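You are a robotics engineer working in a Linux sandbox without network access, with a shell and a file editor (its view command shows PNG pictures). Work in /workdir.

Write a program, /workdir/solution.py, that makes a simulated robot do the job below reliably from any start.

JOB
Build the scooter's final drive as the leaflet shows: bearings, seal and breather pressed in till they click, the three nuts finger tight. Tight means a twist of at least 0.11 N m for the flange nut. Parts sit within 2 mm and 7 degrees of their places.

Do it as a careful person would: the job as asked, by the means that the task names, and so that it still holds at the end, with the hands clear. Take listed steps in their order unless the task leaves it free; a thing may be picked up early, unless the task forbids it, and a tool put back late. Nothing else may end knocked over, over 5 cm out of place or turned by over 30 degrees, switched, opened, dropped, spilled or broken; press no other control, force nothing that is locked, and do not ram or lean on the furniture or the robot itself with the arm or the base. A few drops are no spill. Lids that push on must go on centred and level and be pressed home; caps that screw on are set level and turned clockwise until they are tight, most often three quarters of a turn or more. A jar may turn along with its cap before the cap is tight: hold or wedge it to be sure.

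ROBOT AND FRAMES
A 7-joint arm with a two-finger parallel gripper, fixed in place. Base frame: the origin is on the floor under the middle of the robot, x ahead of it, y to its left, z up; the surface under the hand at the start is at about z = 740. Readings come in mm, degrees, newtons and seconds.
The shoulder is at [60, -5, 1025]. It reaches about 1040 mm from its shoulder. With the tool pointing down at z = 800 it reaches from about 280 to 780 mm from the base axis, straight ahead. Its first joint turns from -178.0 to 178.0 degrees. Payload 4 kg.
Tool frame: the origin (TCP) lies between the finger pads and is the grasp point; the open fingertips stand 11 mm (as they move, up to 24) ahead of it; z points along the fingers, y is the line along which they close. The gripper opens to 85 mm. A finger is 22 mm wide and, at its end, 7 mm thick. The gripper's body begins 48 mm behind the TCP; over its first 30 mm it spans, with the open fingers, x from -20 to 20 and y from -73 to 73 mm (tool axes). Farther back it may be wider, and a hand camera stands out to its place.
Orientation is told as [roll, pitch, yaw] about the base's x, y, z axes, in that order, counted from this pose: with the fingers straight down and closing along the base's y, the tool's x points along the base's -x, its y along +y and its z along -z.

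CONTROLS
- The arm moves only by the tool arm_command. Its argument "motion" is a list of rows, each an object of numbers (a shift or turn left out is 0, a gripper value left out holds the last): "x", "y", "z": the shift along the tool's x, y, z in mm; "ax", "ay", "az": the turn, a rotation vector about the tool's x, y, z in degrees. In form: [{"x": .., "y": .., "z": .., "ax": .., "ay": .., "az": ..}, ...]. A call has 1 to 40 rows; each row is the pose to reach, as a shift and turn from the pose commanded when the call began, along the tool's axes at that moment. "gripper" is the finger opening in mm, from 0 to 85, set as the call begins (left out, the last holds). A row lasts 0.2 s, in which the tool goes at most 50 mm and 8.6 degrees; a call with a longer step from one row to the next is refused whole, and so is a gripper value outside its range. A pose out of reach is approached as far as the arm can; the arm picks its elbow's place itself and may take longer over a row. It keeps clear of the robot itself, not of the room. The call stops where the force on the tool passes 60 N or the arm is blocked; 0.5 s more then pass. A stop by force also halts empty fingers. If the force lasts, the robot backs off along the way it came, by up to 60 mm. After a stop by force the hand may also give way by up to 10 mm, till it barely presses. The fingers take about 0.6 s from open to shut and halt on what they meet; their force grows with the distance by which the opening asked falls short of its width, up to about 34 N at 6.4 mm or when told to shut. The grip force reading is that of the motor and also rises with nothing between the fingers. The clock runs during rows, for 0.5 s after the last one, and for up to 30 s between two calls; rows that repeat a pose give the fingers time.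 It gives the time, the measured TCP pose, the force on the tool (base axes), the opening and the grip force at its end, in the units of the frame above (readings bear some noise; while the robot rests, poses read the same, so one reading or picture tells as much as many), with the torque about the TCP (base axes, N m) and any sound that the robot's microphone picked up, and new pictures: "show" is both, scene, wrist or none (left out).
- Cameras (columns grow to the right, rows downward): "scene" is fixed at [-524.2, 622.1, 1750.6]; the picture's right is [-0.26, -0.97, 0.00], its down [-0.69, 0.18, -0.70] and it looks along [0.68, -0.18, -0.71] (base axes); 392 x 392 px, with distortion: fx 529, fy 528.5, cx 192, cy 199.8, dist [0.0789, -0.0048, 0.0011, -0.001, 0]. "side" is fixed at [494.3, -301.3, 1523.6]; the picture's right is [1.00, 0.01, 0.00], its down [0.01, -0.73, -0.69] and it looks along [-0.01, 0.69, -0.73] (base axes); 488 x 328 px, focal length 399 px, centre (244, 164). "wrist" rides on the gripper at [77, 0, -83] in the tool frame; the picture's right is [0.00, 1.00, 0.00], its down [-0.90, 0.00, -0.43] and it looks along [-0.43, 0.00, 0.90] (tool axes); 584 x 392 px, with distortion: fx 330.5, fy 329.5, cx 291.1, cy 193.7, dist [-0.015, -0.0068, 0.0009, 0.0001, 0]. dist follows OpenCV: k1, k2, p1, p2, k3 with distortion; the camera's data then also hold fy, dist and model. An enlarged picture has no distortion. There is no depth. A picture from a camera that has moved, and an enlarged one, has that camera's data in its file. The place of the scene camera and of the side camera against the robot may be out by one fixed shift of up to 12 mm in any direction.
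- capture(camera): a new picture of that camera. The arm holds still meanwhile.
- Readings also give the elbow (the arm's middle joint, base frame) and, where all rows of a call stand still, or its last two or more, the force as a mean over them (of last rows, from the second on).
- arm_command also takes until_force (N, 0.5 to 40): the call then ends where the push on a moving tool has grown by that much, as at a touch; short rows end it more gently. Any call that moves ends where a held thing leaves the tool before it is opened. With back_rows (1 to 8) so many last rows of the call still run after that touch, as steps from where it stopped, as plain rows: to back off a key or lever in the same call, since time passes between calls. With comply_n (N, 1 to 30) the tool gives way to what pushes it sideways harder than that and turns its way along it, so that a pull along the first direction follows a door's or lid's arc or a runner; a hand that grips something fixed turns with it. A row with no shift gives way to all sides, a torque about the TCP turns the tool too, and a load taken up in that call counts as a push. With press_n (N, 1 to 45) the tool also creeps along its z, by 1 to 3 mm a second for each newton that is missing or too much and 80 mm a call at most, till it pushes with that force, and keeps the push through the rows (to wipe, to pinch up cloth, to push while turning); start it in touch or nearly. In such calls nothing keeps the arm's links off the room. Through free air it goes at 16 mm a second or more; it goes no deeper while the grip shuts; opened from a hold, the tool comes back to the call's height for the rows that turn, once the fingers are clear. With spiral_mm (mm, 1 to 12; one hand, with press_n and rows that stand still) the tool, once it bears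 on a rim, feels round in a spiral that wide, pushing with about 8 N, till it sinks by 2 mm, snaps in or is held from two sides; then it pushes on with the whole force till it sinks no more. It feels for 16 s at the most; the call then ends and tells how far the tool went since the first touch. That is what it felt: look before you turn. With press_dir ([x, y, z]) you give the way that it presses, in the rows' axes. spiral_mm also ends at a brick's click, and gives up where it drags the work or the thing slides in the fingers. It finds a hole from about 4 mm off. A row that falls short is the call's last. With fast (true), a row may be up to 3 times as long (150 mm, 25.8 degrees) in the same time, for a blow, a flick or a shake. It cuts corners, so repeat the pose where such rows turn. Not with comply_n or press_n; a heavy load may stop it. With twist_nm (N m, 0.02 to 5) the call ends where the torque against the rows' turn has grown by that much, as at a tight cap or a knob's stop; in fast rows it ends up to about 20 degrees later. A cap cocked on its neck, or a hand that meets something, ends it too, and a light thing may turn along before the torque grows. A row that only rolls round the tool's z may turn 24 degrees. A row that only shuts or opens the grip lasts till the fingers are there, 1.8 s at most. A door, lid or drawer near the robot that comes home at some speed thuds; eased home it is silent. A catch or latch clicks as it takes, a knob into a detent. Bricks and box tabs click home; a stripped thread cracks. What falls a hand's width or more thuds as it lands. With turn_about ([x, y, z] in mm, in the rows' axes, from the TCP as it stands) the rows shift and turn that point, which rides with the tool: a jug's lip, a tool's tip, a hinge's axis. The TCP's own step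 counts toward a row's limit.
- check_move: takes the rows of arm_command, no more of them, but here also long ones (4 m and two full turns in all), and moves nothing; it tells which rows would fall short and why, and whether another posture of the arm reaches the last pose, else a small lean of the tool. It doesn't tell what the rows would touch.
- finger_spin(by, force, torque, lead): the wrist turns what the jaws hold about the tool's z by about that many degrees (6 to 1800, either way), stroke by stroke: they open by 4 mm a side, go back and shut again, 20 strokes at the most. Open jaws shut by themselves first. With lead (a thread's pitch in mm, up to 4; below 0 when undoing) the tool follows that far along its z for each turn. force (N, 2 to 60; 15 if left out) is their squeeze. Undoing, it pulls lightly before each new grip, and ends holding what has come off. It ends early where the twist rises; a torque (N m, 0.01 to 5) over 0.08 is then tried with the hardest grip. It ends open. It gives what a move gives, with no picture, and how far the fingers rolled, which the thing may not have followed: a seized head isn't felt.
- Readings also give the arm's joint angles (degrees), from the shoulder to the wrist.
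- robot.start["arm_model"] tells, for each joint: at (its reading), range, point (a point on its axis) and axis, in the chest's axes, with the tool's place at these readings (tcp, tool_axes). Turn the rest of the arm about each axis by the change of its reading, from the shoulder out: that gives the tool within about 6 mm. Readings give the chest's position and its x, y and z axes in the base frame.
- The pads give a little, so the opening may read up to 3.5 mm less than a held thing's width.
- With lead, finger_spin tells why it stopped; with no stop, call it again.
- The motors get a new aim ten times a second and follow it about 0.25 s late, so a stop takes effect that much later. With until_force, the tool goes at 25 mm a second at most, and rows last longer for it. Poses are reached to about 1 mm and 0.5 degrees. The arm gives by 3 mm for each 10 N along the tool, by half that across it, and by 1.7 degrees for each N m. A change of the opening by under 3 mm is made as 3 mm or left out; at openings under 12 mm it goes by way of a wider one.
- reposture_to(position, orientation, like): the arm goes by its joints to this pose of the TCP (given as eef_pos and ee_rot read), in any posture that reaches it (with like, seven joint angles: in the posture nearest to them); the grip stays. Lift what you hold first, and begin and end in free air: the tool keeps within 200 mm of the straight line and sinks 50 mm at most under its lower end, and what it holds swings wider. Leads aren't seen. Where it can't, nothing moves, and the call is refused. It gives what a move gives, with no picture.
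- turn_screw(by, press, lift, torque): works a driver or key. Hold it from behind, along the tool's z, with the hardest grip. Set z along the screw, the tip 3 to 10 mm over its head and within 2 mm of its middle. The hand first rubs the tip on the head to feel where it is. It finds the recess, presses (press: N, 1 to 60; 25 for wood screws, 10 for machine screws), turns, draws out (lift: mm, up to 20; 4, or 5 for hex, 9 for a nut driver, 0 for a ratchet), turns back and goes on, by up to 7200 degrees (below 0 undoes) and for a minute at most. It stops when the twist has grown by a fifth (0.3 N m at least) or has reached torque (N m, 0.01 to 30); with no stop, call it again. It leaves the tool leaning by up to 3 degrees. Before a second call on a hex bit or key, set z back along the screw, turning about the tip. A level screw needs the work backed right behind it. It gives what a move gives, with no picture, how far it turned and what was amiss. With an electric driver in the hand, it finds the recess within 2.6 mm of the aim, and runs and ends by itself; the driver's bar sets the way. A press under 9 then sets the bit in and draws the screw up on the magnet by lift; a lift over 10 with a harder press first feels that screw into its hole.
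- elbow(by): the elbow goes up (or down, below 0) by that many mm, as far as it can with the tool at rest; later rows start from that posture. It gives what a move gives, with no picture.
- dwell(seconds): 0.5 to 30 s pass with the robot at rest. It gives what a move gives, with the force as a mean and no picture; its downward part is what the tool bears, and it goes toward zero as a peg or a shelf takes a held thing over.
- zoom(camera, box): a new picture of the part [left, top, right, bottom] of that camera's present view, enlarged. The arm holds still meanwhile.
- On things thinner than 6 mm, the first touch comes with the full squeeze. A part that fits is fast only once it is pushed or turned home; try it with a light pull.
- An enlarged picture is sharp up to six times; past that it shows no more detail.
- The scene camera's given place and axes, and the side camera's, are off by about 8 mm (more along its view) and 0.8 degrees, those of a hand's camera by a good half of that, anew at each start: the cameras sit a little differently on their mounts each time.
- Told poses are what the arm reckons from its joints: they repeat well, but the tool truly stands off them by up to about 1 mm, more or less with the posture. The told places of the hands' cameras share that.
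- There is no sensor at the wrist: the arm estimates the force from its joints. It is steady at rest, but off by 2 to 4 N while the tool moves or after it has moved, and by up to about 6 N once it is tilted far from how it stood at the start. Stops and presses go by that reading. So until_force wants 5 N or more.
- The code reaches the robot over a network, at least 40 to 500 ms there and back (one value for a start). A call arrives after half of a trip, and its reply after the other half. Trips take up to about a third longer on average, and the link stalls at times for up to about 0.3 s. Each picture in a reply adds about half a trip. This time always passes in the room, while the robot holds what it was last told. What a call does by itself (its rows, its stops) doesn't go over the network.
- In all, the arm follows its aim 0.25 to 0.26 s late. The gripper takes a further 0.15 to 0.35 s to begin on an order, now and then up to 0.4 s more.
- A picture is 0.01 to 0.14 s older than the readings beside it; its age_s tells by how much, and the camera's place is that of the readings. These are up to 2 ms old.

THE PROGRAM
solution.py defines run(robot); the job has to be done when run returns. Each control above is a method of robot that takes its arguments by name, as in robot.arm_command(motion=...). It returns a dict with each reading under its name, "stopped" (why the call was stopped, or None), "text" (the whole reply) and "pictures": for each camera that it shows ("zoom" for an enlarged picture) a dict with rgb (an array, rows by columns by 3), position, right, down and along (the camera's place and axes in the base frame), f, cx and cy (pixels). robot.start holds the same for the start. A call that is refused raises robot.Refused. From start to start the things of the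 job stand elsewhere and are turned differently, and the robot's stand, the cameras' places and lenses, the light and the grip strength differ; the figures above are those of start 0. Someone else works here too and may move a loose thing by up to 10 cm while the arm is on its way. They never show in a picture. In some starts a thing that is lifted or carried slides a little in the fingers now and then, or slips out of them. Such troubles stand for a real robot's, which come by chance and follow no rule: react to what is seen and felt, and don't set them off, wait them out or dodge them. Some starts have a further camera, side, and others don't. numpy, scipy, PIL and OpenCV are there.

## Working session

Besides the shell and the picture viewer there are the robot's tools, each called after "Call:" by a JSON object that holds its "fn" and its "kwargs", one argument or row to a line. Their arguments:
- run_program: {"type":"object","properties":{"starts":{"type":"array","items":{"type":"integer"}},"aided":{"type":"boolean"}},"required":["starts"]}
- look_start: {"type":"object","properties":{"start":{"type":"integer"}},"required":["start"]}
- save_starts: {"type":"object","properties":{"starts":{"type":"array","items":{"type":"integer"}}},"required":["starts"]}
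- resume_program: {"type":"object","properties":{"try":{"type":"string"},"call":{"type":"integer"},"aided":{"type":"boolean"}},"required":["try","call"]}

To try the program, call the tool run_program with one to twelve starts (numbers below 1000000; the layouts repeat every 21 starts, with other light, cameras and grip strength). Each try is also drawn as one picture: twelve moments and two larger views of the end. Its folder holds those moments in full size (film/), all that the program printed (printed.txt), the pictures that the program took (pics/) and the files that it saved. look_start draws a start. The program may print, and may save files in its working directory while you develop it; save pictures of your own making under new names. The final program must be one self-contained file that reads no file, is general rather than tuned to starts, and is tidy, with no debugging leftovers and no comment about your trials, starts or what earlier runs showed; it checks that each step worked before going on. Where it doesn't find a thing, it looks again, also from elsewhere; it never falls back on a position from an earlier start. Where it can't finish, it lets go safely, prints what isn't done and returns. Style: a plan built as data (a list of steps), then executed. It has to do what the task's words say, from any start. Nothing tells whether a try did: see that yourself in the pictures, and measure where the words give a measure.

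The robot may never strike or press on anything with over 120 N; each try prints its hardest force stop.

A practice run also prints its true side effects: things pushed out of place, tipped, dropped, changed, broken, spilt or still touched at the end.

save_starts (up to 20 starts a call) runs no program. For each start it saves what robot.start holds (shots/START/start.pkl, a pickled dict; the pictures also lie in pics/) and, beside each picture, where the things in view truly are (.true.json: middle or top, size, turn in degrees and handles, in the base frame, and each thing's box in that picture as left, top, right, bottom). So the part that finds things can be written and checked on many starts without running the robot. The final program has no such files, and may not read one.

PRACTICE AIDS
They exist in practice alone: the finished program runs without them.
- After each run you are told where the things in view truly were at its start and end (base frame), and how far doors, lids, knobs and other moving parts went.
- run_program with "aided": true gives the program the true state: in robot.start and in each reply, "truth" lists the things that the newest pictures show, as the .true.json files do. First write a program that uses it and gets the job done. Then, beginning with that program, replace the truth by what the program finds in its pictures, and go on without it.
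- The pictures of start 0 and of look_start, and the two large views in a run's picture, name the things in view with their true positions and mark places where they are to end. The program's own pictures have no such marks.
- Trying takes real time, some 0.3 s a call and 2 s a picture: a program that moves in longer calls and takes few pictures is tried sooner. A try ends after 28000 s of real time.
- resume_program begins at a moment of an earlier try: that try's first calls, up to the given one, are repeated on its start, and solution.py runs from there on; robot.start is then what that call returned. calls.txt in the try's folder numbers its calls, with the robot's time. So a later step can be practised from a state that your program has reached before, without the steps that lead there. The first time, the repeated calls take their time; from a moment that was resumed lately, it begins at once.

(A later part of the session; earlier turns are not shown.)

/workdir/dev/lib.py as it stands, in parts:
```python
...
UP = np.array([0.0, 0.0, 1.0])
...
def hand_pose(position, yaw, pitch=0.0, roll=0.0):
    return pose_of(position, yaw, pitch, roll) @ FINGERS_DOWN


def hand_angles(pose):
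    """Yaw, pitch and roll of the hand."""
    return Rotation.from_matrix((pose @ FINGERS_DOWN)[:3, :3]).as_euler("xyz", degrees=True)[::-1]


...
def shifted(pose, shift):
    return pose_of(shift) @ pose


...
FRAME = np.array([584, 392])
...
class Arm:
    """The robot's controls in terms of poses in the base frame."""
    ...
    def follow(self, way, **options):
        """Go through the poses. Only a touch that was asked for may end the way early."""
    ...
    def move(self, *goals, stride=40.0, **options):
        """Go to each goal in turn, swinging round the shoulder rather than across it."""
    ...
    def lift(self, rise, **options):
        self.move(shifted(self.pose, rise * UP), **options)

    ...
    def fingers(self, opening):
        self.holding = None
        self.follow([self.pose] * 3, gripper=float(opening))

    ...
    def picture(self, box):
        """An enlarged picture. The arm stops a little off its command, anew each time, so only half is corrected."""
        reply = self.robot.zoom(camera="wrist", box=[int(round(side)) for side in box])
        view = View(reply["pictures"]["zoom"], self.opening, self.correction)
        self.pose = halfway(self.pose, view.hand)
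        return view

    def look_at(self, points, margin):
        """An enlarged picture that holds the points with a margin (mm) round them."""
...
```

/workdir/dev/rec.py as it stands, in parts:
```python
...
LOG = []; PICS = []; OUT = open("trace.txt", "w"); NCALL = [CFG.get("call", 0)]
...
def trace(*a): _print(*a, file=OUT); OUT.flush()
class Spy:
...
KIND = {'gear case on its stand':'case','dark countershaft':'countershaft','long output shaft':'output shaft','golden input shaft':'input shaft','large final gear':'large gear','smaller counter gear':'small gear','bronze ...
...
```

```bash
cd /workdir && cat dev/arm.py
```

```text
# ---------------------------------------------------------------- moving the arm

SHOULDER = np.array([60.0, 0.0, 1025.0])
UPPER_ARM, FOREARM, WRIST_BEHIND_TCP = 420.0, 314.0, 312.0
ARM_SPAN, MOST_TWIST = 712.0, 155.0
FRAME = np.array([584, 392])
LENS = 330.0, np.array([291.1, 193.7])
HAND_BODY = np.array([[(-20, 0, -78), (20, 73, -48)], [(-45, 0, -190), (45, 48, -78)],
                      [(40, 0, -115), (100, 48, -68)]], float)


class Trouble(Exception):
    """A step went wrong; the text says how."""


class Shortfall(Trouble):
    """The arm's joints didn't let it reach a pose."""


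class Lost(Trouble):
    """A part is not to be seen from anywhere."""


MISHAPS = Trouble, ValueError, cv2.error  # the last two come of pictures that can't be evaluated


def bearing_of(point):
    return np.degrees(np.arctan2(point[1] - SHOULDER[1], point[0] - SHOULDER[0]))


def range_of(point):
    return float(norm(point[:2] - SHOULDER[:2]))


def polar(pose):
    """Bearing, range, height, wrist roll (0 with the camera outward), pitch and roll of the hand."""
    point, (yaw, pitch, roll) = pose[:3, 3], hand_angles(pose)
    return np.array([bearing_of(point), range_of(point), point[2],
                     wrap(yaw - bearing_of(point) + 180), pitch, roll])


def from_polar(bearing, distance, height, twist=0.0, pitch=0.0, roll=0.0):
    point = SHOULDER * (1, 1, 0) + distance * heading(bearing) + height * UP
    return hand_pose(point, bearing + twist - 180, pitch, roll)


def wrist_of(pose):
    return pose[:3, 3] - WRIST_BEHIND_TCP * pose[:3, 2]


def stretch(pose):
    return norm(wrist_of(pose) - SHOULDER)


def wrist_bend(pose):
    """How much lower than the forearm the fingers point, with the elbow up."""
    wrist, span = wrist_of(pose), stretch(pose)
    forearm = (np.arcsin((wrist[2] - SHOULDER[2]) / span)
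               - np.arccos(min((span ** 2 + FOREARM ** 2 - UPPER_ARM ** 2) / (2 * span * FOREARM), 1)))
    return np.degrees(forearm - np.arctan2(pose[2, 2], pose[:3, 2] @ heading(bearing_of(wrist))))


def strain(pose):
    """A penalty for a pose of the hand that twists the wrist, bends it too little or too much, or is too far."""
    twist = abs(polar(pose)[3])
    return (twist / 150 + max(0, twist - MOST_TWIST) + max(0, abs(wrist_bend(pose) - 60) - 48) / 2
            + max(0, stretch(pose) - ARM_SPAN))


def reachable(pose):
    return stretch(pose) <= ARM_SPAN and abs(polar(pose)[3]) <= MOST_TWIST


def lean_of(pose):
    return 180 - tilt_of(pose)


def hand_boxes(opening):
    """Boxes round the half of the hand on the tool's +y side."""
    return np.vstack([finger_boxes(opening), HAND_BODY])


def lowest(pose, opening):
    """The height of the hand's lowest corner."""
    upward = pose[2, 0], -abs(pose[2, 1]), pose[2, 2]
    return pose[2, 3] + (hand_boxes(opening) * upward).min(1).sum(1).min()


def clearance(pose, opening, points):
    """The least distance from the hand to the points; it goes below zero with the number that it touches."""
    local = apply(inv(pose), points)
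    local[:, 1] = abs(local[:, 1])
    boxes = hand_boxes(opening)
    outside = np.maximum(np.maximum(boxes[:, :1] - local, local - boxes[:, 1:]), 0)
    gaps = np.sqrt((outside * outside).sum(2).min(0))
    return gaps.min(initial=100) - np.log1p(np.count_nonzero(gaps == 0))


class Arm:
    """The robot's controls in terms of poses in the base frame."""

    def __init__(self, robot):
        self.robot, self.correction = robot, np.eye(4)
        self.pose, self.holding, self.clicked = np.eye(4), None, False
        self.note(robot.start)

    def note(self, reply):
        """Take in a reply. self.pose is the commanded pose, which under a load is not the measured one."""
        self.reply, self.opening = reply, reply["opening"]
        self.measured = hand_pose(reply["eef_pos"], *reply["ee_rot"][::-1])
        self.clicked |= any(sound in str(reply.get("heard")) for sound in ("snap", "click"))
        astray = norm(self.measured[:3, 3] - self.pose[:3, 3]) > 2.5 and norm(reply["contact_force"]) < 4.5
        self.fell_short = "out of reach" in reply["text"]
        if reply["stopped"] or self.fell_short or astray:
            self.pose = self.measured

    def call(self, control, goal=None, **arguments):
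        """Use a control that ends at the goal, or where it pleases; tell why it was stopped, if it was."""
        try:
            reply = getattr(self.robot, control)(**arguments)
        except self.robot.Refused as refusal:
            self.note(self.robot.dwell(seconds=0.5))
            self.pose = self.measured
            raise Trouble(f"the robot refused a move ({refusal})") from None
        self.pose = hand_pose(reply["eef_pos"], *reply["ee_rot"][::-1]) if goal is None else goal
        self.note(reply)
        return reply["stopped"]

    def grips(self, width):
        """Whether the fingers bear on something of that width."""
        return abs(self.opening - width + 0.5) < 3 and self.reply["gripper_force"] > 0.5

    def follow(self, way, **options):
        """Go through the poses. Only a touch that was asked for may end the way early."""
        while way:
            leg, way = way[:20], way[20:]
            rows = []
            for pose in leg:
                step = inv(self.pose) @ pose
                turn = Rotation.from_matrix(step[:3, :3]).as_rotvec(degrees=True)
                rows.append(dict(zip(("x", "y", "z", "ax", "ay", "az"), map(float, [*step[:3, 3], *turn]))))
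            stopped = self.call("arm_command", leg[-1], motion=rows, **options) or ""
            if self.holding and ("held thing" in stopped or not self.grips(self.holding)):
                self.holding = None
                raise Trouble("the part slipped out of the fingers")
            if stopped and "held thing" not in stopped and not {"until_force", "press_n"} & set(options):
                raise Trouble(f"the arm {stopped}")
            if stopped:
                break
            if self.fell_short:
                raise Shortfall("the arm fell short of a pose")

    def go_home(self, bearing):
        """Take the usual posture, high over the bench, with the elbow up."""
        self.call("reposture_to", position=from_polar(bearing, 480, 1100)[:3, 3].tolist(),
                  orientation=[0, 25.5, float(wrap(bearing - 180))], like=[float(bearing), 0, 0, 95, 0, 60, 0])

    def move(self, *goals, stride=40.0, **options):
        """Go to each goal in turn, swinging round the shoulder rather than across it."""
        way, here = [], polar(self.pose)
        for goal in goals:
            change = polar(goal) - here
            length = norm([np.radians(change[0]) * (here[1] + max(change[1], 0)), *change[1:3]])
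            turn = np.hypot(abs(change[0] + change[3]) + abs(change[5]), change[4])
            count = int(np.ceil(max(length / stride, turn / 8, 1)))
            way += [from_polar(*(here + change * (k + 1) / count)) for k in range(count)]
            here = here + change
        self.follow(way + way[-1:], **options)

    def lift(self, rise, **options):
        self.move(shifted(self.pose, rise * UP), **options)

    def roll(self, angle, sink=0.0, **options):
        """Let the fingers move, then turn about the tool's axis, clockwise as seen from the wrist."""
        shares = np.linspace(0, 1, int(np.ceil(abs(angle) / 23.5)) + 1)
        self.follow([self.pose @ pose_of(sink * share * UP, angle * share) for share in shares], **options)

    def fingers(self, opening):
        self.holding = None
        self.follow([self.pose] * 3, gripper=float(opening))

    def press(self, force):
        """Push straight down with the force, and ease off again."""
        self.follow([self.pose] * 8, press_n=float(force), press_dir=(-self.pose[2, :3]).tolist())
        self.pose = self.measured
        for _ in range(5):
            load = self.reply["contact_force"][2]
            if load < 4:
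                break
            self.lift(load / 1.8, stride=8)
        self.pose = self.measured

    def picture(self, box):
        """An enlarged picture. The arm stops a little off its command, anew each time, so only half is corrected."""
        reply = self.robot.zoom(camera="wrist", box=[int(round(side)) for side in box])
        view = View(reply["pictures"]["zoom"], self.opening, self.correction)
        self.pose = halfway(self.pose, view.hand)
        return view

    def look_at(self, points, margin):
        """An enlarged picture that holds the points with a margin (mm) round them."""
        local = apply(inv(self.pose @ MOUNT @ self.correction), np.atleast_2d(points))
        depth = np.maximum(local[:, 2:], 40)
        low, high = (np.clip((local[:, :2] + side) / depth * LENS[0] + LENS[1], 0, FRAME)
                     for side in (-margin, margin))
        low, high = low.min(0), high.max(0)
        size = FRAME * max(1 / 6, *((high - low) / FRAME))
        corner = np.clip((low + high - size) / 2, 0, FRAME - size)
        return self.picture([*corner, *(corner + size)])
```

```bash
cd /workdir && ls runs/031_start84 && wc -l runs/031_start84/calls.txt && tail -150 runs/031_start84/calls.txt | cut -c1-260
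```

```text
calls.txt
film
film.png
pics
printed.txt
solution.py
376 runs/031_start84/calls.txt
227 379.1 s arm_command
228 383.6 s arm_command
229 383.7 s zoom
230 385.1 s arm_command
231 385.2 s zoom
232 387.7 s arm_command
233 388.6 s arm_command
234 390.2 s arm_command
235 391.5 s arm_command
236 391.8 s zoom
237 395.3 s arm_command
238 395.5 s zoom
239 397.5 s arm_command
240 397.5 s zoom
241 399.3 s arm_command
242 399.4 s zoom
243 401.1 s arm_command
244 402.4 s arm_command
245 404.6 s arm_command
246 407.3 s arm_command
247 409.2 s reposture_to
248 411.5 s arm_command
249 411.6 s zoom
250 413.0 s arm_command
251 413.1 s zoom
252 414.7 s arm_command
253 414.8 s zoom
254 418.8 s arm_command
255 418.9 s zoom
256 423.5 s arm_command
257 426.5 s arm_command
258 426.5 s zoom
259 443.1 s arm_command
260 443.1 s zoom
261 444.3 s arm_command
262 444.4 s zoom
263 446.0 s arm_command
264 446.1 s zoom
265 450.1 s arm_command
266 450.1 s zoom
267 454.8 s arm_command
268 457.7 s arm_command
269 458.0 s zoom
270 472.6 s arm_command
271 472.7 s zoom
272 476.7 s arm_command
273 476.8 s zoom
274 480.8 s arm_command
275 480.8 s zoom
276 486.9 s arm_command
277 486.9 s zoom
278 488.9 s arm_command
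279 488.9 s zoom
280 490.7 s arm_command
281 490.7 s zoom
282 492.9 s arm_command
283 495.3 s arm_command
284 496.7 s arm_command
285 498.1 s arm_command
286 498.1 s zoom
287 500.1 s arm_command
288 500.1 s zoom
289 501.9 s arm_command
290 502.0 s zoom
291 503.6 s arm_command
292 505.6 s arm_command
293 507.0 s arm_command
294 508.4 s arm_command
295 508.4 s zoom
296 510.3 s arm_command
297 510.4 s zoom
298 512.3 s arm_command
299 512.4 s zoom
300 513.8 s arm_command
301 515.8 s arm_command
302 517.3 s arm_command
303 518.6 s arm_command
304 518.7 s zoom
305 520.6 s arm_command
306 520.7 s zoom
307 522.7 s arm_command
308 522.7 s zoom
309 524.4 s arm_command
310 526.2 s arm_command
311 527.6 s arm_command
312 528.8 s arm_command
313 528.8 s zoom
314 530.8 s arm_command
315 530.8 s zoom
316 532.6 s arm_command
317 532.7 s zoom
318 535.0 s arm_command
319 537.4 s arm_command
320 538.8 s arm_command
321 540.0 s arm_command
322 540.0 s zoom
323 542.0 s arm_command
324 542.0 s zoom
325 544.0 s arm_command
326 544.0 s zoom
327 550.0 s arm_command
328 551.6 s arm_command
329 553.0 s arm_command
330 554.2 s arm_command
331 554.3 s zoom
332 556.2 s arm_command
333 556.3 s zoom
334 558.2 s arm_command
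335 558.2 s zoom
336 560.1 s arm_command
337 562.1 s arm_command
338 563.4 s arm_command
339 564.6 s arm_command
340 564.7 s zoom
341 565.8 s arm_command
342 567.6 s arm_command
343 567.7 s zoom
344 569.7 s arm_command
345 569.8 s zoom
346 571.6 s arm_command
347 573.6 s arm_command
348 575.0 s arm_command
349 576.3 s arm_command
350 576.4 s zoom
351 578.3 s arm_command
352 578.4 s zoom
353 580.4 s arm_command
354 580.4 s zoom
355 582.1 s arm_command
356 584.0 s arm_command
357 585.6 s arm_command
358 587.0 s arm_command
359 587.0 s zoom
360 589.0 s arm_command
361 589.0 s zoom
362 590.9 s arm_command
363 591.0 s zoom
364 593.1 s arm_command
365 594.7 s arm_command
366 596.2 s arm_command
367 597.4 s arm_command
368 597.4 s zoom
369 599.4 s arm_command
370 599.4 s zoom
371 601.2 s arm_command
372 601.2 s zoom
373 603.3 s arm_command
374 604.4 s arm_command
375 606.0 s arm_command
376 608.9 s arm_command
```

```bash
cd /workdir && cat dev/rec.py dev/build.py dev/x3.py dev/x4.py dev/x7.py; grep -n "washer" dev/vision.py; grep -n "def tip_reach" -A8 dev/vision.py; grep -n "def finger_boxes" -A14 dev/vision.py
```

```text
# ======== development recorder
import time; T0 = time.time()
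import pickle, base64, zlib, traceback
np.set_printoptions(precision=2, suppress=True, linewidth=170)
LOG = []; PICS = []; OUT = open("trace.txt", "w"); NCALL = [CFG.get("call", 0)]
_print = print
def trace(*a): _print(*a, file=OUT); OUT.flush()
class Spy:
    def __init__(s, r): s.r = r; s.start = r.start; s.Refused = r.Refused
    def __getattr__(s, n):
        def f(**kw):
            r = getattr(s.r, n)(**kw); NCALL[0] += 1
            o = {k: (np.round(v, 2).tolist() if k != "show" and k != "camera" else v) for k, v in kw.items() if k not in ("motion", "press_dir")}
            if n == "zoom":
                s.truth = r.get("truth"); trace(NCALL[0], "zoom pic", len(PICS))
            elif "eef_pos" in r:
                extra = [l for l in r["text"].split("\n") if l.split(":")[0] not in ("time_s", "eef_pos", "ee_rot", "contact_force", "torque", "opening", "gripper_force", "joint angles", "elbow", "chest position", "chest axes", "mean force", "stops so far", "joints allow a turn about the tool's z of")]
                trace(NCALL[0], "%ds" % (time.time() - T0), n[:3], len(kw.get("motion", [])), o, "t", r["time_s"], r["eef_pos"], r["ee_rot"], "F", r["contact_force"], "w", r["opening"], r["gripper_force"], "e", int(r["elbow"][2]), r["torque"][2] if n[:3] == "fin" else "", "|".join(extra).replace("the force on the tool changed by as much as was asked; the commanded pose now lies on the row's line, as far along as the tool got", "FORCE"))
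            return r
        return f
_vinit = View.__init__
def vinit(s, picture, opening, correction):
    _vinit(s, picture, opening, correction); s.idx = len(PICS)
    PICS.append(dict(picture, rgb=cv2.imencode(".webp", np.asarray(picture["rgb"]), [cv2.IMWRITE_WEBP_QUALITY, 101])[1], opening=opening, correction=correction, truth=getattr(SPY[0], "__dict__", {}).get("truth")))
View.__init__ = vinit
_fit = fit
def fit(views, shape, pose, *a, **k):
    out = _fit(views, shape, pose, *a, **k)
    kind = ([n for n, x in SHAPES.items() if x is shape] + [None])[0]
    if not QUIET[0]:
        LOG.append(dict(views=[v.idx for v in views], kind=kind, start=pose, pose=out, solids=views[-1].solids))
        trace("   fit", kind, [v.idx for v in views], out[:3, 3], "d", out[:3, 3] - pose[:3, 3], "yaw %.1f tilt %.1f" % (yaw_of(out), tilt_of(out)), "q %.2f" % views[-1].match(shape, out)[0])
    return out
QUIET = [False]; SPY = [None]
KIND = {'gear case on its stand':'case','dark countershaft':'countershaft','long output shaft':'output shaft','golden input shaft':'input shaft','large final gear':'large gear','smaller counter gear':'small gear','bronze collar':'collar','countershaft washer':'washer','case dowel':'dowel','green case gasket':'gasket','gear case cover':'cover','ball bearing':'bearing','flange nut':'nut','oil seal':'seal','red breather cap':'breather'}
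def state(job):
    d = {k: v for k, v in job.__dict__.items() if k not in ("robot", "arm", "loose", "built", "held", "placed")}
    return dict(d=d, loose=[(p.kind, p.pose) for p in job.loose], built={k: (p.kind, p.pose) for k, p in job.built.items()}, cor=job.arm.correction, call=NCALL[0])
def hook(cls, name, quiet=False, tell=None):
    old = getattr(cls, name)
    def new(s, *a, **k):
        q = QUIET[0]; QUIET[0] = q or quiet; t = time.process_time()
        try: out = old(s, *a, **k)
        finally: QUIET[0] = q
        if tell: trace("#", name, tell(s, a, out), "cpu %.0f" % (time.process_time() - t) if quiet else "")
        return out
    setattr(cls, name, new)
hook(Job, "take_stock", True, lambda s, a, o: [(p.kind, np.round(p.point).tolist()) for p in s.loose if p.kind == NOW[0].kind])
hook(Job, "lower", tell=lambda s, a, o: round(o, 1))
hook(Job, "gauge", tell=lambda s, a, o: (round(o, 1), s.arm.clicked))
hook(Job, "sight_stud", tell=lambda s, a, o: s.offset)
def truth_of(kind):
    return [(t["centre"], t["tilt"]) for t in getattr(SPY[0], "__dict__", {}).get("truth") or [] if KIND.get(t["name"]) == kind]
def told(sh, P): return np.round(apply(P, sh.middle), 1).tolist(), round(tilt_of(levelled(sh, P))), round(yaw_of(P))
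_find = find_tumbled; CASES = []
def find_tumbled(views, shape, boxes, floor, solids):
    boxes = list(boxes); t = time.process_time(); R = _find(views, shape, boxes, floor, solids)
    if len(boxes) == 1: return R
    CASES.append(dict(views=[v.idx for v in views], kind=NOW[0].kind, boxes=boxes, floor=floor, solids=solids, found=R))
    trace("# tumbled", len(CASES) - 1, CASES[-1]["views"], "cpu %.0f" % (time.process_time() - t), [(round(float(evidence(views, shape, P)), 2), *told(shape, P)) for P in R[:3]], "truth", truth_of(NOW[0].kind))
    return R
_evidence = evidence
import sys
def evidence(views, shape, pose):
    q = _evidence(views, shape, pose)
    if views[0].idx > views[-1].idx and sys._getframe(1).f_code.co_name == "find_fallen": trace("# close", [v.idx for v in views], round(q, 2), *told(shape, pose))
    return q
hook(Job, "find_fallen", True, lambda s, a, o: None if o is None else (told(TUMBLED[a[0]], o), "case", np.round(apply(inv(s.case) @ o, TUMBLED[a[0]].middle)).tolist()))
hook(Job, "plan_cross_grasp", True, lambda s, a, o: (polar(o[0]).round(), o[1], "room %.1f" % clearance(o[0], o[1] + 9, s.obstacles(o[0][:3, 3], 220)), "low %.1f" % (lowest(o[0], o[1] + 9) - s.floor)))
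hook(Job, "plan_setting_down", True, lambda s, a, o: (polar(o).round(), "tilt", round(tilt_of(o @ a[1]))))
NOW = [PLAN[0]]; S = {}; FULL = list(PLAN)
def tinit(s, text):
    Exception.__init__(s, text); trace("# TROUBLE", text); _print(FULL.index(NOW[0]), text[:60])
Trouble.__init__ = tinit
_ready, _do, _run = Job.get_ready, Job.do, run
def ready(job):
    if "state" in CFG:
        st = pickle.loads(zlib.decompress(base64.b64decode(CFG["state"]))); job.__dict__.update(st["d"]); job.arm.correction = st["cor"]
        job.loose = [Part(*p) for p in st["loose"]]; job.built = {k: Part(*p) for k, p in st["built"].items()}
    else:
        QUIET[0] = True; _ready(job); QUIET[0] = False
        trace("stock", len(job.loose), job.leaflet is not None, job.arm.correction[:3, 3], job.case[:3, 3])
def do(job, step):
    k = FULL.index(step)
    if k in CFG["steps"]:
        NOW[0] = step; S[k] = state(job); trace("=== step", k, step.name, "from call", NCALL[0]); _do(job, step); S[k + 1] = state(job)
Job.get_ready, Job.do = ready, do
def run(robot):
    robot = SPY[0] = Spy(robot)
    try: _run(robot)
    except Exception as e: trace(traceback.format_exc()); _print("CRASH", repr(e)[:150])
    finally: pickle.dump(dict(cases=CASES, log=LOG, pics=PICS, states=S), open("log.pkl", "wb"))
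"""build.py 'steps' [run_dir|-] [extra.py] : development build"""
import sys,pickle,base64,zlib
cfg=dict(steps=list(eval(sys.argv[1])))
if len(sys.argv)>2 and sys.argv[2]!='-':
    st=pickle.load(open(sys.argv[2]+'/log.pkl','rb'))['states'][cfg['steps'][0]]
    cfg['state']=base64.b64encode(zlib.compress(pickle.dumps(st))).decode();cfg['call']=st['call'];print('resume at call',st['call'])
src=''.join(open(f'/workdir/dev/{n}.py').read() for n in('vision','arm','job'))
open('/workdir/dev/lib.py','w').write(src)
open('/workdir/solution.py','w').write(src+f'\nCFG={cfg!r}\n'+open('/workdir/dev/rec.py').read()+(open(sys.argv[3]).read() if len(sys.argv)>3 else ''))

# ---- deliberate drops
RNG = np.random.default_rng(int(abs(hash(tuple(CFG["steps"])))) % 1000)
DROPS = {2: 1, 5: 1, 6: 2, 8: 1, 14: 1, 17: 2, 18: 1}
Job.screw = lambda s, step, height: None
_place = Job.place
def _drop(s, step):
    k = FULL.index(step); rng = np.random.default_rng(int(abs(s.case[0, 3]) * 1000) + 17 * k + DROPS.get(k, 0))
    if DROPS.get(k, 0) == 0: return _place(s, step)
    DROPS[k] -= 1; share = rng.uniform(0.3, 1.0)
    spot = share * apply(s.case, step.place) + (1 - share) * s.taken_from[:3, 3] + rng.normal(0, 10, 3)
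    lean = rng.choice([0, 0, 25, 60]) if "gear" not in step.kind else rng.choice([0, 50, 80, 80])
    goal = from_polar(bearing_of(spot), min(range_of(spot), 620), s.floor + CLEAR + (s.under if lean == 0 else 50), rng.choice([-90, 90]), lean)
    s.lean_over(goal); s.arm.fingers(GRIPS[step.kind].width + 25)
    trace("# DROP", step.kind, lean, np.round(apply(inv(s.case), spot)))
    raise Trouble("dropped")
Job.place = _drop
_do2 = Job.do
def _go(s, step):
    try: _do2(s, step)
    except (Trouble, KeyError) as e:
        trace("# FAILED", step.name, e); _print("FAILED", step.name); s.held = s.placed = s.lost_near = None; s.get_clear()
Job.do = _go

# ---- deliberate drops; a recovered part is picked once more and put back
DROPS = {3: 1, 4: 1, 5: 1, 7: 1, 10: 1, 14: 1, 18: 1}
class Done(Exception): pass
def _drop(s, step):
    k = FULL.index(step); rng = np.random.default_rng(int(abs(s.case[0, 3]) * 1000) + 17 * k + DROPS.get(k, 0))
    if DROPS.get(k, 0) == 0:
        s.arm.lift(25); s.put_back(); raise Done
    DROPS[k] -= 1; share = rng.uniform(0.05, 0.9)
    spot = share * apply(s.case, step.place) + (1 - share) * s.taken_from[:3, 3] + rng.normal(0, 10, 3)
    lean = rng.choice([0, 15, 30]) if "shaft" in step.kind or step.kind == "dowel" else 80 if "gear" in step.kind else 60
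    goal = from_polar(bearing_of(spot), min(range_of(spot), 620), s.floor + CLEAR + max(s.under, 50 * (lean > 0)), rng.choice([-90, 90]), lean)
    s.lean_over(goal); s.arm.fingers(GRIPS[step.kind].width + 25)
    trace("# DROP", step.kind, lean, np.round(apply(inv(s.case), spot)))
    raise Trouble("dropped")
Job.place = _drop
_do2 = Job.do
def _go(s, step):
    try: _do2(s, step)
    except Done: trace("# RECOVERED")
    except (Trouble, KeyError) as e:
        trace("# FAILED", step.name, e); _print("FAILED", step.name); s.held = s.placed = s.lost_near = None; s.get_clear()
Job.do = _go
TRIES = 6
_spots = spots_round
def spots_round(point): return _spots(point)[:7]
Job.plan_placing = lambda s, step, held, under: (0, 0)

def _find(views, shape, boxes, floor, solids):
    T = [t for t in SPY[0].truth or [] if KIND.get(t["name"]) == NOW[0].kind]
    if not T: return []
    t = T[0]; R = []; trace("# TRUTH", t)
    for d in range(0, 360, 15 if t["tilt"] > 2 else 120):
        P = pose_of(yaw=d, pitch=t["tilt"]) @ pose_of(yaw=-d)
        P = min((P @ pose_of(yaw=y) for y in range(360)), key=lambda Q: abs(wrap(yaw_of(Q) - t["yaw"])))
        P = shifted(P @ pose_of(-shape.middle), np.array(t["centre"]) + 0.8 * UP)
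        R.append(fit(views, shape, P, (4, 4, 4, 12, 12, 12), reaches=(4, 3, 2, 1.5, 1, 0.7, 0.5)))
    return [max(R, key=lambda P: _evidence(views, shape, P))]
_sharpen = sharpen
def sharpen(views, shape, pose): return fit(views, shape, pose, (4, 4, 4, 12, 12, 12))
266:    "washer": Shape(
352:    "washer": Lathed([(13.9, 0), (7.7, 0)], (7.7, 13.9, 0, 2), two_faced=True),
371:def tip_reach(opening):
372-    """How far the fingertips stand ahead of the TCP."""
373-    return float(np.interp(opening, [0, 20, 30, 40, 60, 85], [24, 24, 23.6, 22.6, 18.6, 11]))
374-
375-
376-def finger_boxes(opening):
377-    """Boxes round the pad, its backing and the links of the finger on the tool's +y side."""
378-    inner, tip = opening / 2, tip_reach(opening)
379-    return np.array([[(-11, inner, tip - 38), (11, inner + 7.5, tip)],
376:def finger_boxes(opening):
377-    """Boxes round the pad, its backing and the links of the finger on the tool's +y side."""
378-    inner, tip = opening / 2, tip_reach(opening)
379-    return np.array([[(-11, inner, tip - 38), (11, inner + 7.5, tip)],
380-                     [(-11, inner + 7, tip - 45), (11, inner + 15, tip - 8)],
381-                     [(-19, inner + 6, -48), (19, min(inner + 40, 73), tip - 38)]], float)
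382-
383-
384-def edge_field(image, blur):
385-    """Doubled-angle edge direction at each pixel; its length goes to 1 on a clear edge."""
386-    smooth = cv2.GaussianBlur(image, (0, 0), blur)
387-    gx, gy = (cv2.Sobel(smooth, -1, *order, scale=0.125) for order in ((1, 0), (0, 1)))
388-    xx, yy, xy = (gx * gx).sum(2), (gy * gy).sum(2), (gx * gy).sum(2)
389-    floor = max(4 * float(np.median(xx + yy)), (2.5 / blur) ** 2)
390-    return np.dstack([xx - yy, 2 * xy]) / (xx + yy + floor)[..., None]
```

```bash
cd /workdir && cat > dev/x8.py <<'EOF'

# ---- experiment: ways to grip a washer that lies flat on the mat
def run(robot):
    robot = SPY[0] = Spy(robot); arm = Arm(robot); yaw = hand_angles(arm.pose)[0]
    def washer():
        arm.picture((0, 0, *FRAME)); T = [t for t in robot.truth if KIND.get(t["name"]) == "washer"]
        trace("# TRUTH", T[0]["centre"], T[0]["tilt"]); return np.array(T[0]["centre"])
    for mode, sq in [("lift", 4), ("stay", 4), ("press3", 4), ("press6", 4), ("sink0.7", 4), ("sink1.5", 4), ("stay", 28), ("press3", 28)]:
        trace("=====", mode, sq)
        try:
            c = washer(); goal = hand_pose((c[0], c[1], 745 + 23), yaw)
            arm.move(shifted(goal, 15 * UP), gripper=37.0)
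            arm.move(shifted(goal, 5 * UP), shifted(goal, -4 * UP), until_force=7)
            if mode == "lift": arm.lift(0.7)
            if mode.startswith("sink"): arm.lift(-float(mode[4:]))
            if mode.startswith("press"):
                arm.follow([arm.pose] * 5, press_n=float(mode[5:])); arm.pose = arm.measured
            arm.fingers(28 - sq); washer()
            arm.lift(14, stride=5); c2 = washer()
            arm.look_at(c2, 25)
            trace("# RESULT", mode, sq, c2 - c, arm.opening, arm.reply["gripper_force"])
            if c2[2] > c[2] + 5: arm.move(shifted(goal, 4 * UP), shifted(goal, -2 * UP), until_force=6)
            arm.fingers(37); arm.lift(20)
        except Trouble as e: trace("# T", e)
    pickle.dump(dict(cases=CASES, log=LOG, pics=PICS, states=S), open("log.pkl", "wb"))
EOF
python3 dev/build.py "range(0,19)" - dev/x8.py && md5sum dev/lib.py
```

```text
08c898f84c08d43e023435679c09296a  dev/lib.py
```

Call:
{"fn": "resume_program", "kwargs": {
  "try": "031_start84",
  "call": 278,
  "aided": true
}}

```text
start 84: the program ran to its end; ended at 574 s after 86 calls; force stops 0; side effects: none; picture: runs/032_start84/film.png
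truly, at the start (base frame, mm): gear case on its stand middle [498.0, 455.0, 783.0], turned -42.0 degrees; dark countershaft middle [605.0, 301.0, 770.0], turned -45.0 degrees; long output shaft middle [654.0, 251.0, 785.0], turned -45.0 degrees; golden input shaft middle [668.0, 210.0, 769.0], turned -150.0 degrees; large final gear middle [542.0, 219.0, 754.0], turned -45.0 degrees; smaller counter gear middle [587.0, 100.0, 752.0], turned 132.0 degrees; bronze collar middle [801.0, 238.0, 748.0], turned -134.0 degrees; countershaft washer middle [753.0, 152.0, 752.0], turned -45.0 degrees; case dowel middle [705.0, 104.0, 755.0], turned -45.0 degrees; case dowel middle [663.0, 62.0, 755.0], turned -45.0 degrees; green case gasket middle [177.0, 551.0, 752.0], turned -52.0 degrees; gear case cover middle [293.0, 641.0, 774.0], turned -52.0 degrees; ball bearing middle [653.0, 349.0, 749.0], turned -45.0 degrees; ball bearing middle [681.0, 301.0, 749.0], turned 168.0 degrees; ball bearing middle [752.0, 250.0, 749.0], turned -45.0 degrees; flange nut middle [239.0, 772.0, 750.0], turned -52.0 degrees
truly, at the end (base frame, mm): gear case on its stand middle [498.0, 455.0, 783.0], turned -42.0 degrees; dark countershaft middle [497.0, 456.0, 783.0], turned -27.0 degrees; long output shaft middle [529.0, 427.0, 798.0], turned -28.0 degrees; golden input shaft middle [467.0, 484.0, 783.0], turned -72.0 degrees; large final gear middle [529.0, 427.0, 781.0], turned -42.0 degrees; smaller counter gear middle [496.0, 457.0, 790.0], turned 118.0 degrees; bronze collar middle [529.0, 426.0, 795.0], turned -98.0 degrees; countershaft washer middle [614.0, 112.0, 745.0], turned -33.0 degrees; case dowel middle [705.0, 104.0, 755.0], turned -45.0 degrees; case dowel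 middle [663.0, 61.0, 755.0], turned -45.0 degrees; green case gasket middle [177.0, 551.0, 752.0], turned -52.0 degrees; gear case cover middle [293.0, 641.0, 774.0], turned -52.0 degrees; ball bearing middle [467.0, 483.0, 763.0], turned 29.0 degrees; ball bearing middle [497.0, 457.0, 763.0], turned -119.0 degrees; ball bearing middle [529.0, 427.0, 763.0], turned -3.0 degrees; flange nut middle [239.0, 772.0, 750.0], turned -52.0 degrees
```

```bash
cd /workdir && cut -c1-230 runs/032_start84/trace.txt | grep -v "zoom pic"
```

```text
===== lift 4
# TRUTH [613.0, 113.0, 745.0] 0
2 476s arm 2 {'gripper': 37.0} t 490.0 [613.5, 112.3, 783.1] [-0.1, 0.1, -164.9] F [-0.3, -1.4, 0.9] w 36.3 0.0 e 1292  
3 478s arm 3 {'until_force': 7} t 491.6 [613.2, 112.6, 766.5] [0.0, 0.0, -164.9] F [0.2, -0.1, 6.9] w 36.3 0.0 e 1284  
4 480s arm 2 {} t 492.7 [613.2, 112.6, 766.5] [0.0, 0.0, -164.9] F [0.5, -0.2, 5.9] w 36.3 0.0 e 1284  
5 483s arm 3 {'gripper': 24.0} t 494.3 [614.4, 113.1, 768.9] [0.0, 0.2, -164.9] F [0.7, -0.5, 8.8] w 23.9 1.7 e 1285  
# TRUTH [613.0, 113.0, 745.0] 0
7 486s arm 4 {} t 495.9 [614.0, 113.0, 778.2] [0.0, 0.1, -164.9] F [1.5, 0.6, 0.4] w 23.6 0.1 e 1289  
# TRUTH [613.0, 113.0, 745.0] 0
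# RESULT lift 4 [0. 0. 0.] 23.6 0.1
10 489s arm 3 {'gripper': 37.0} t 497.9 [613.8, 113.0, 778.9] [0.0, 0.0, -164.9] F [0.8, 1.3, 0.7] w 36.3 0.0 e 1290  
11 490s arm 2 {} t 498.8 [613.2, 112.9, 798.8] [0.0, 0.1, -164.9] F [0.0, 0.0, 0.5] w 36.3 0.0 e 1300  
===== stay 4
# TRUTH [613.0, 113.0, 745.0] 0
13 492s arm 2 {'gripper': 37.0} t 500.0 [612.5, 112.5, 782.7] [0.0, 0.0, -164.9] F [0.0, -2.9, 1.1] w 36.3 0.0 e 1292  
14 494s arm 3 {'until_force': 7} t 501.5 [612.9, 112.6, 766.5] [0.0, 0.1, -164.9] F [0.6, -0.7, 6.3] w 36.3 0.0 e 1282  
15 498s arm 3 {'gripper': 24.0} t 503.5 [613.6, 113.2, 768.8] [0.1, 0.1, -164.8] F [-1.2, -1.2, 9.3] w 23.2 0.8 e 1284  
# TRUTH [613.0, 113.0, 745.0] 0
17 501s arm 4 {} t 505.0 [612.9, 113.0, 778.2] [0.0, 0.0, -164.8] F [-0.4, -1.2, -0.1] w 23.2 0.1 e 1288  
# TRUTH [613.0, 113.0, 745.0] 0
# RESULT stay 4 [0. 0. 0.] 23.2 0.1
20 504s arm 3 {'gripper': 37.0} t 507.0 [612.6, 112.8, 778.0] [0.0, 0.0, -164.8] F [-0.2, -1.2, -0.3] w 37.2 0.0 e 1288  
21 505s arm 2 {} t 507.9 [612.9, 113.0, 798.6] [0.0, 0.0, -164.9] F [0.2, -1.6, 0.3] w 37.2 0.0 e 1299  
===== press3 4
# TRUTH [613.0, 113.0, 745.0] 0
23 507s arm 2 {'gripper': 37.0} t 509.1 [612.9, 111.6, 782.1] [0.0, -0.1, -164.8] F [2.0, 0.2, 0.8] w 37.2 0.1 e 1291  
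24 509s arm 3 {'until_force': 7} t 510.8 [612.7, 112.0, 766.5] [0.0, -0.1, -164.8] F [-1.0, -0.8, 2.7] w 37.2 0.0 e 1282  stopped in row 3: FORCE
25 512s arm 5 {'press_n': 3.0} t 512.3 [612.6, 112.0, 766.5] [0.0, 0.0, -164.8] F [-0.8, -0.7, 2.0] w 37.2 0.1 e 1282  
26 521s arm 3 {'gripper': 24.0} t 518.3 [613.5, 112.3, 768.8] [-0.1, 0.1, -164.8] F [0.3, 0.4, 7.1] w 24.5 0.6 e 1284  
# TRUTH [613.0, 113.0, 745.0] 0
28 524s arm 4 {} t 519.9 [613.4, 112.3, 779.9] [0.0, 0.0, -164.8] F [0.4, -0.8, 0.7] w 23.9 0.0 e 1290  
# TRUTH [613.0, 113.0, 745.0] 0
# RESULT press3 4 [0. 0. 0.] 23.9 0.0
31 527s arm 3 {'gripper': 37.0} t 521.8 [613.3, 112.2, 779.6] [0.0, 0.0, -164.8] F [0.4, -0.8, 0.7] w 37.2 0.0 e 1290  
32 528s arm 2 {} t 522.8 [612.7, 111.9, 800.1] [0.0, -0.1, -164.8] F [-0.6, -1.4, 0.9] w 37.2 0.0 e 1300  
===== press6 4
# TRUTH [613.0, 113.0, 745.0] 0
34 529s arm 2 {'gripper': 37.0} t 524.0 [612.8, 112.5, 782.2] [0.0, 0.0, -164.8] F [-0.5, 0.3, 1.3] w 37.2 0.0 e 1292  
35 531s arm 3 {'until_force': 7} t 525.5 [612.8, 112.5, 766.5] [0.0, 0.0, -164.8] F [-0.8, -1.2, 6.8] w 37.2 0.1 e 1283  
36 534s arm 5 {'press_n': 6.0} t 527.0 [612.8, 112.5, 766.5] [0.0, 0.0, -164.8] F [-0.3, -1.0, 5.5] w 37.2 0.0 e 1283  
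37 537s arm 3 {'gripper': 24.0} t 529.0 [613.7, 113.3, 769.3] [0.0, 0.3, -164.8] F [0.5, -0.6, 7.4] w 22.9 1.3 e 1285  
# TRUTH [613.0, 113.0, 745.0] 0
39 539s arm 4 {} t 530.6 [612.8, 113.1, 778.2] [0.0, 0.1, -164.8] F [0.0, -0.9, -0.4] w 22.3 0.1 e 1290  
# TRUTH [613.0, 113.0, 745.0] 0
# RESULT press6 4 [0. 0. 0.] 22.3 0.1
42 543s arm 3 {'gripper': 37.0} t 532.5 [612.7, 113.1, 778.0] [0.0, 0.0, -164.8] F [0.1, -0.6, -0.5] w 37.2 0.1 e 1290  
43 544s arm 2 {} t 533.5 [612.7, 113.0, 797.8] [0.0, 0.1, -164.8] F [1.2, 0.1, 0.2] w 37.2 0.1 e 1299  
===== sink0.7 4
# TRUTH [613.0, 113.0, 745.0] 0
45 546s arm 2 {'gripper': 37.0} t 534.6 [612.9, 111.6, 782.3] [0.0, 0.0, -164.8] F [0.2, -0.6, 1.6] w 37.2 0.1 e 1292  
46 548s arm 3 {'until_force': 7} t 536.2 [613.0, 111.7, 766.3] [0.0, 0.0, -164.8] F [0.0, -1.0, 5.7] w 37.2 0.1 e 1283  
47 549s arm 2 {} t 537.2 [613.0, 111.7, 766.3] [0.0, 0.0, -164.8] F [-0.6, -0.9, 6.6] w 37.2 0.1 e 1283  
48 552s arm 3 {'gripper': 24.0} t 539.2 [614.2, 112.3, 768.8] [0.1, 0.5, -164.7] F [0.2, 0.1, 9.4] w 23.2 1.8 e 1285  
# TRUTH [614.0, 112.0, 745.0] 0
50 555s arm 4 {} t 541.0 [612.7, 112.0, 776.5] [0.0, 0.2, -164.8] F [-0.5, -0.9, 0.7] w 22.3 0.1 e 1289  
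# TRUTH [613.0, 112.0, 745.0] 0
# RESULT sink0.7 4 [ 0. -1.  0.] 22.3 0.1
53 557s arm 3 {'gripper': 37.0} t 542.9 [612.7, 112.0, 776.4] [0.0, 0.2, -164.8] F [-0.6, -0.8, 0.8] w 37.5 0.0 e 1289  
54 558s arm 2 {} t 543.9 [613.1, 112.0, 797.0] [0.0, 0.2, -164.8] F [-0.9, -0.3, 1.9] w 37.5 0.0 e 1298  
===== sink1.5 4
# TRUTH [613.0, 112.0, 745.0] 0
56 560s arm 2 {'gripper': 37.0} t 545.1 [612.8, 111.9, 783.0] [-0.1, -0.4, -164.8] F [0.7, -0.6, 0.2] w 37.5 0.0 e 1291  
57 562s arm 3 {'until_force': 7} t 546.9 [612.4, 111.9, 766.4] [0.0, -0.4, -164.8] F [-1.5, -0.5, 1.9] w 37.5 0.1 e 1283  stopped in row 3: FORCE
58 564s arm 2 {} t 547.9 [612.3, 111.9, 766.3] [0.0, -0.3, -164.8] F [-2.5, -0.9, 4.7] w 37.5 0.0 e 1283  
59 567s arm 3 {'gripper': 24.0} t 549.6 [613.6, 112.4, 768.9] [0.0, 0.1, -164.8] F [-0.8, -1.5, 8.2] w 24.5 1.5 e 1285  
# TRUTH [613.0, 112.0, 745.0] 0
61 569s arm 4 {} t 550.9 [613.3, 112.0, 779.4] [0.0, 0.0, -164.8] F [-0.1, 1.0, 1.4] w 23.9 0.0 e 1290  stopped in row 4: the held thing left the tool; the commanded pose is now the measured one
# TRUTH [613.0, 112.0, 745.0] 0
# RESULT sink1.5 4 [0. 0. 0.] 23.9 0.0
64 572s arm 3 {'gripper': 37.0} t 552.9 [613.4, 112.1, 779.6] [0.0, 0.0, -164.8] F [-0.1, 0.8, 1.2] w 36.9 0.1 e 1290  
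65 573s arm 2 {} t 553.8 [613.0, 112.0, 799.2] [0.0, -0.1, -164.8] F [-0.3, -0.6, 0.2] w 36.9 0.1 e 1300  
===== stay 28
# TRUTH [613.0, 112.0, 745.0] 0
67 575s arm 2 {'gripper': 37.0} t 555.0 [613.2, 111.7, 782.3] [0.0, -0.1, -164.8] F [-0.5, -1.3, 1.2] w 36.9 0.0 e 1291  
68 576s arm 3 {'until_force': 7} t 556.5 [612.6, 111.7, 766.3] [0.0, 0.0, -164.8] F [-0.9, 0.2, 7.1] w 36.9 0.1 e 1284  
69 579s arm 3 {'gripper': 0.0} t 558.5 [614.1, 113.4, 768.9] [0.1, 0.4, -164.7] F [-1.1, 2.0, 11.6] w 0.0 25.1 e 1285  
# TRUTH [613.0, 112.0, 745.0] 0
71 581s arm 4 {} t 559.8 [612.7, 111.1, 777.8] [0.2, 0.2, -164.7] F [0.6, -1.2, 0.3] w 0.0 26.4 e 1290  stopped in row 4: the held thing left the tool; the commanded pose is now the measured one
# TRUTH [613.0, 112.0, 745.0] 0
# RESULT stay 28 [0. 0. 0.] 0.0 26.4
74 585s arm 3 {'gripper': 37.0} t 562.0 [612.7, 111.0, 777.7] [0.2, 0.1, -164.7] F [0.5, -1.4, 0.3] w 36.9 0.0 e 1290  
75 586s arm 2 {} t 563.0 [613.2, 111.2, 797.7] [0.2, 0.2, -164.7] F [-1.4, -1.0, 0.3] w 36.9 0.0 e 1299  
===== press3 28
# TRUTH [613.0, 112.0, 745.0] 0
77 588s arm 2 {'gripper': 37.0} t 564.1 [612.4, 111.3, 782.8] [0.2, 0.1, -164.7] F [0.8, -0.1, 0.4] w 36.9 0.0 e 1293  
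78 590s arm 3 {'until_force': 7} t 565.8 [612.7, 111.2, 766.4] [0.1, 0.1, -164.7] F [0.7, -1.7, 3.3] w 36.9 0.4 e 1284  stopped in row 3: FORCE
79 594s arm 5 {'press_n': 3.0} t 567.4 [612.7, 111.2, 766.5] [0.1, 0.1, -164.7] F [0.4, -1.7, 3.0] w 36.9 0.2 e 1284  
80 597s arm 3 {'gripper': 0.0} t 569.1 [613.7, 111.7, 769.0] [0.1, 0.3, -164.7] F [0.4, 0.1, 6.6] w 0.0 25.3 e 1285  
# TRUTH [614.0, 112.0, 745.0] 0
82 600s arm 4 {} t 570.4 [613.6, 111.3, 781.1] [0.1, 0.2, -164.7] F [-0.7, -1.5, 1.8] w 0.0 27.7 e 1291  stopped in row 4: the held thing left the tool; the commanded pose is now the measured one
# TRUTH [614.0, 112.0, 745.0] 0
# RESULT press3 28 [1. 0. 0.] 0.0 27.7
85 604s arm 3 {'gripper': 37.0} t 572.5 [613.7, 111.4, 781.1] [0.1, 0.1, -164.7] F [-0.5, -1.1, 2.0] w 36.9 0.0 e 1291  
86 604s arm 2 {} t 573.5 [613.1, 111.4, 801.0] [0.1, 0.2, -164.7] F [-0.6, -0.1, 0.4] w 36.9 0.1 e 1301  
```

```bash
cd /workdir && cat > dev/x8.py <<'EOF'

# ---- experiment: ways to grip a washer that lies flat on the mat
def run(robot):
    robot = SPY[0] = Spy(robot); arm = Arm(robot); yaw = hand_angles(arm.pose)[0]
    def washer():
        arm.picture((0, 0, *FRAME)); T = [t for t in robot.truth if KIND.get(t["name"]) == "washer"]
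        trace("# TRUTH", T[0]["centre"], T[0]["tilt"]); return np.array(T[0]["centre"])
    for mode, sq in [("unload", 0.5), ("unload", 1), ("unload", 1.5), ("unload", 2), ("unload", 2.5), ("stay", 1), ("stay", 1.5), ("stay", 2), ("unload", 1), ("unload", 1.5)]:
        trace("=====", mode, sq)
        try:
            c = washer(); goal = hand_pose((c[0], c[1], 745 + 23), yaw)
            arm.move(shifted(goal, 15 * UP), gripper=37.0)
            arm.move(shifted(goal, 5 * UP), shifted(goal, -4 * UP), until_force=7)
            if mode == "unload":
                arm.move(shifted(arm.measured, 0.6 * UP))
            arm.fingers(28 - sq); washer()
            arm.lift(14, stride=5); c2 = washer()
            trace("# RESULT", mode, sq, c2 - c, arm.opening, arm.reply["gripper_force"])
            if c2[2] > c[2] + 5:
                arm.look_at(c2, 25)
                arm.move(shifted(goal, 100 * UP), shifted(goal, (0, 120, 100)), shifted(goal, 100 * UP), shifted(goal, 20 * UP)); c2 = washer()
                trace("# SWUNG", mode, sq, c2 - c, arm.opening, arm.reply["gripper_force"])
                arm.move(shifted(goal, 4 * UP), shifted(goal, -2 * UP), until_force=6)
            arm.fingers(37); arm.lift(20)
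        except Trouble as e: trace("# T", e)
    pickle.dump(dict(cases=CASES, log=LOG, pics=PICS, states=S), open("log.pkl", "wb"))
EOF
python3 dev/build.py "range(0,19)" - dev/x8.py && md5sum dev/lib.py
```

```text
08c898f84c08d43e023435679c09296a  dev/lib.py
```

Call:
{"fn": "resume_program", "kwargs": {
  "try": "031_start84",
  "call": 278,
  "aided": true
}}

```text
start 84: the program ran to its end; ended at 588 s after 97 calls; force stops 0; side effects: none; picture: runs/033_start84/film.png
truly, at the start (base frame, mm): gear case on its stand middle [498.0, 455.0, 783.0], turned -42.0 degrees; dark countershaft middle [605.0, 301.0, 770.0], turned -45.0 degrees; long output shaft middle [654.0, 251.0, 785.0], turned -45.0 degrees; golden input shaft middle [668.0, 210.0, 769.0], turned -150.0 degrees; large final gear middle [542.0, 219.0, 754.0], turned -45.0 degrees; smaller counter gear middle [587.0, 100.0, 752.0], turned 132.0 degrees; bronze collar middle [801.0, 238.0, 748.0], turned -134.0 degrees; countershaft washer middle [753.0, 152.0, 752.0], turned -45.0 degrees; case dowel middle [705.0, 104.0, 755.0], turned -45.0 degrees; case dowel middle [663.0, 62.0, 755.0], turned -45.0 degrees; green case gasket middle [177.0, 551.0, 752.0], turned -52.0 degrees; gear case cover middle [293.0, 641.0, 774.0], turned -52.0 degrees; ball bearing middle [653.0, 349.0, 749.0], turned -45.0 degrees; ball bearing middle [681.0, 301.0, 749.0], turned 168.0 degrees; ball bearing middle [752.0, 250.0, 749.0], turned -45.0 degrees; flange nut middle [239.0, 772.0, 750.0], turned -52.0 degrees
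truly, at the end (base frame, mm): gear case on its stand middle [498.0, 455.0, 783.0], turned -42.0 degrees; dark countershaft middle [497.0, 456.0, 783.0], turned -27.0 degrees; long output shaft middle [529.0, 427.0, 798.0], turned -28.0 degrees; golden input shaft middle [467.0, 484.0, 783.0], turned -72.0 degrees; large final gear middle [529.0, 427.0, 781.0], turned -42.0 degrees; smaller counter gear middle [496.0, 457.0, 790.0], turned 118.0 degrees; bronze collar middle [529.0, 426.0, 795.0], turned -98.0 degrees; countershaft washer middle [614.0, 107.0, 745.0], turned -32.0 degrees; case dowel middle [705.0, 104.0, 755.0], turned -45.0 degrees; case dowel middle [663.0, 62.0, 755.0], turned -45.0 degrees; green case gasket middle [177.0, 551.0, 752.0], turned -52.0 degrees; gear case cover middle [293.0, 641.0, 774.0], turned -52.0 degrees; ball bearing middle [467.0, 483.0, 763.0], turned 29.0 degrees; flange nut middle [239.0, 772.0, 750.0], turned -52.0 degrees; flange nut middle [196.0, 738.0, 750.0], turned -52.0 degrees; flange nut middle [153.0, 704.0, 750.0], turned -52.0 degrees
```

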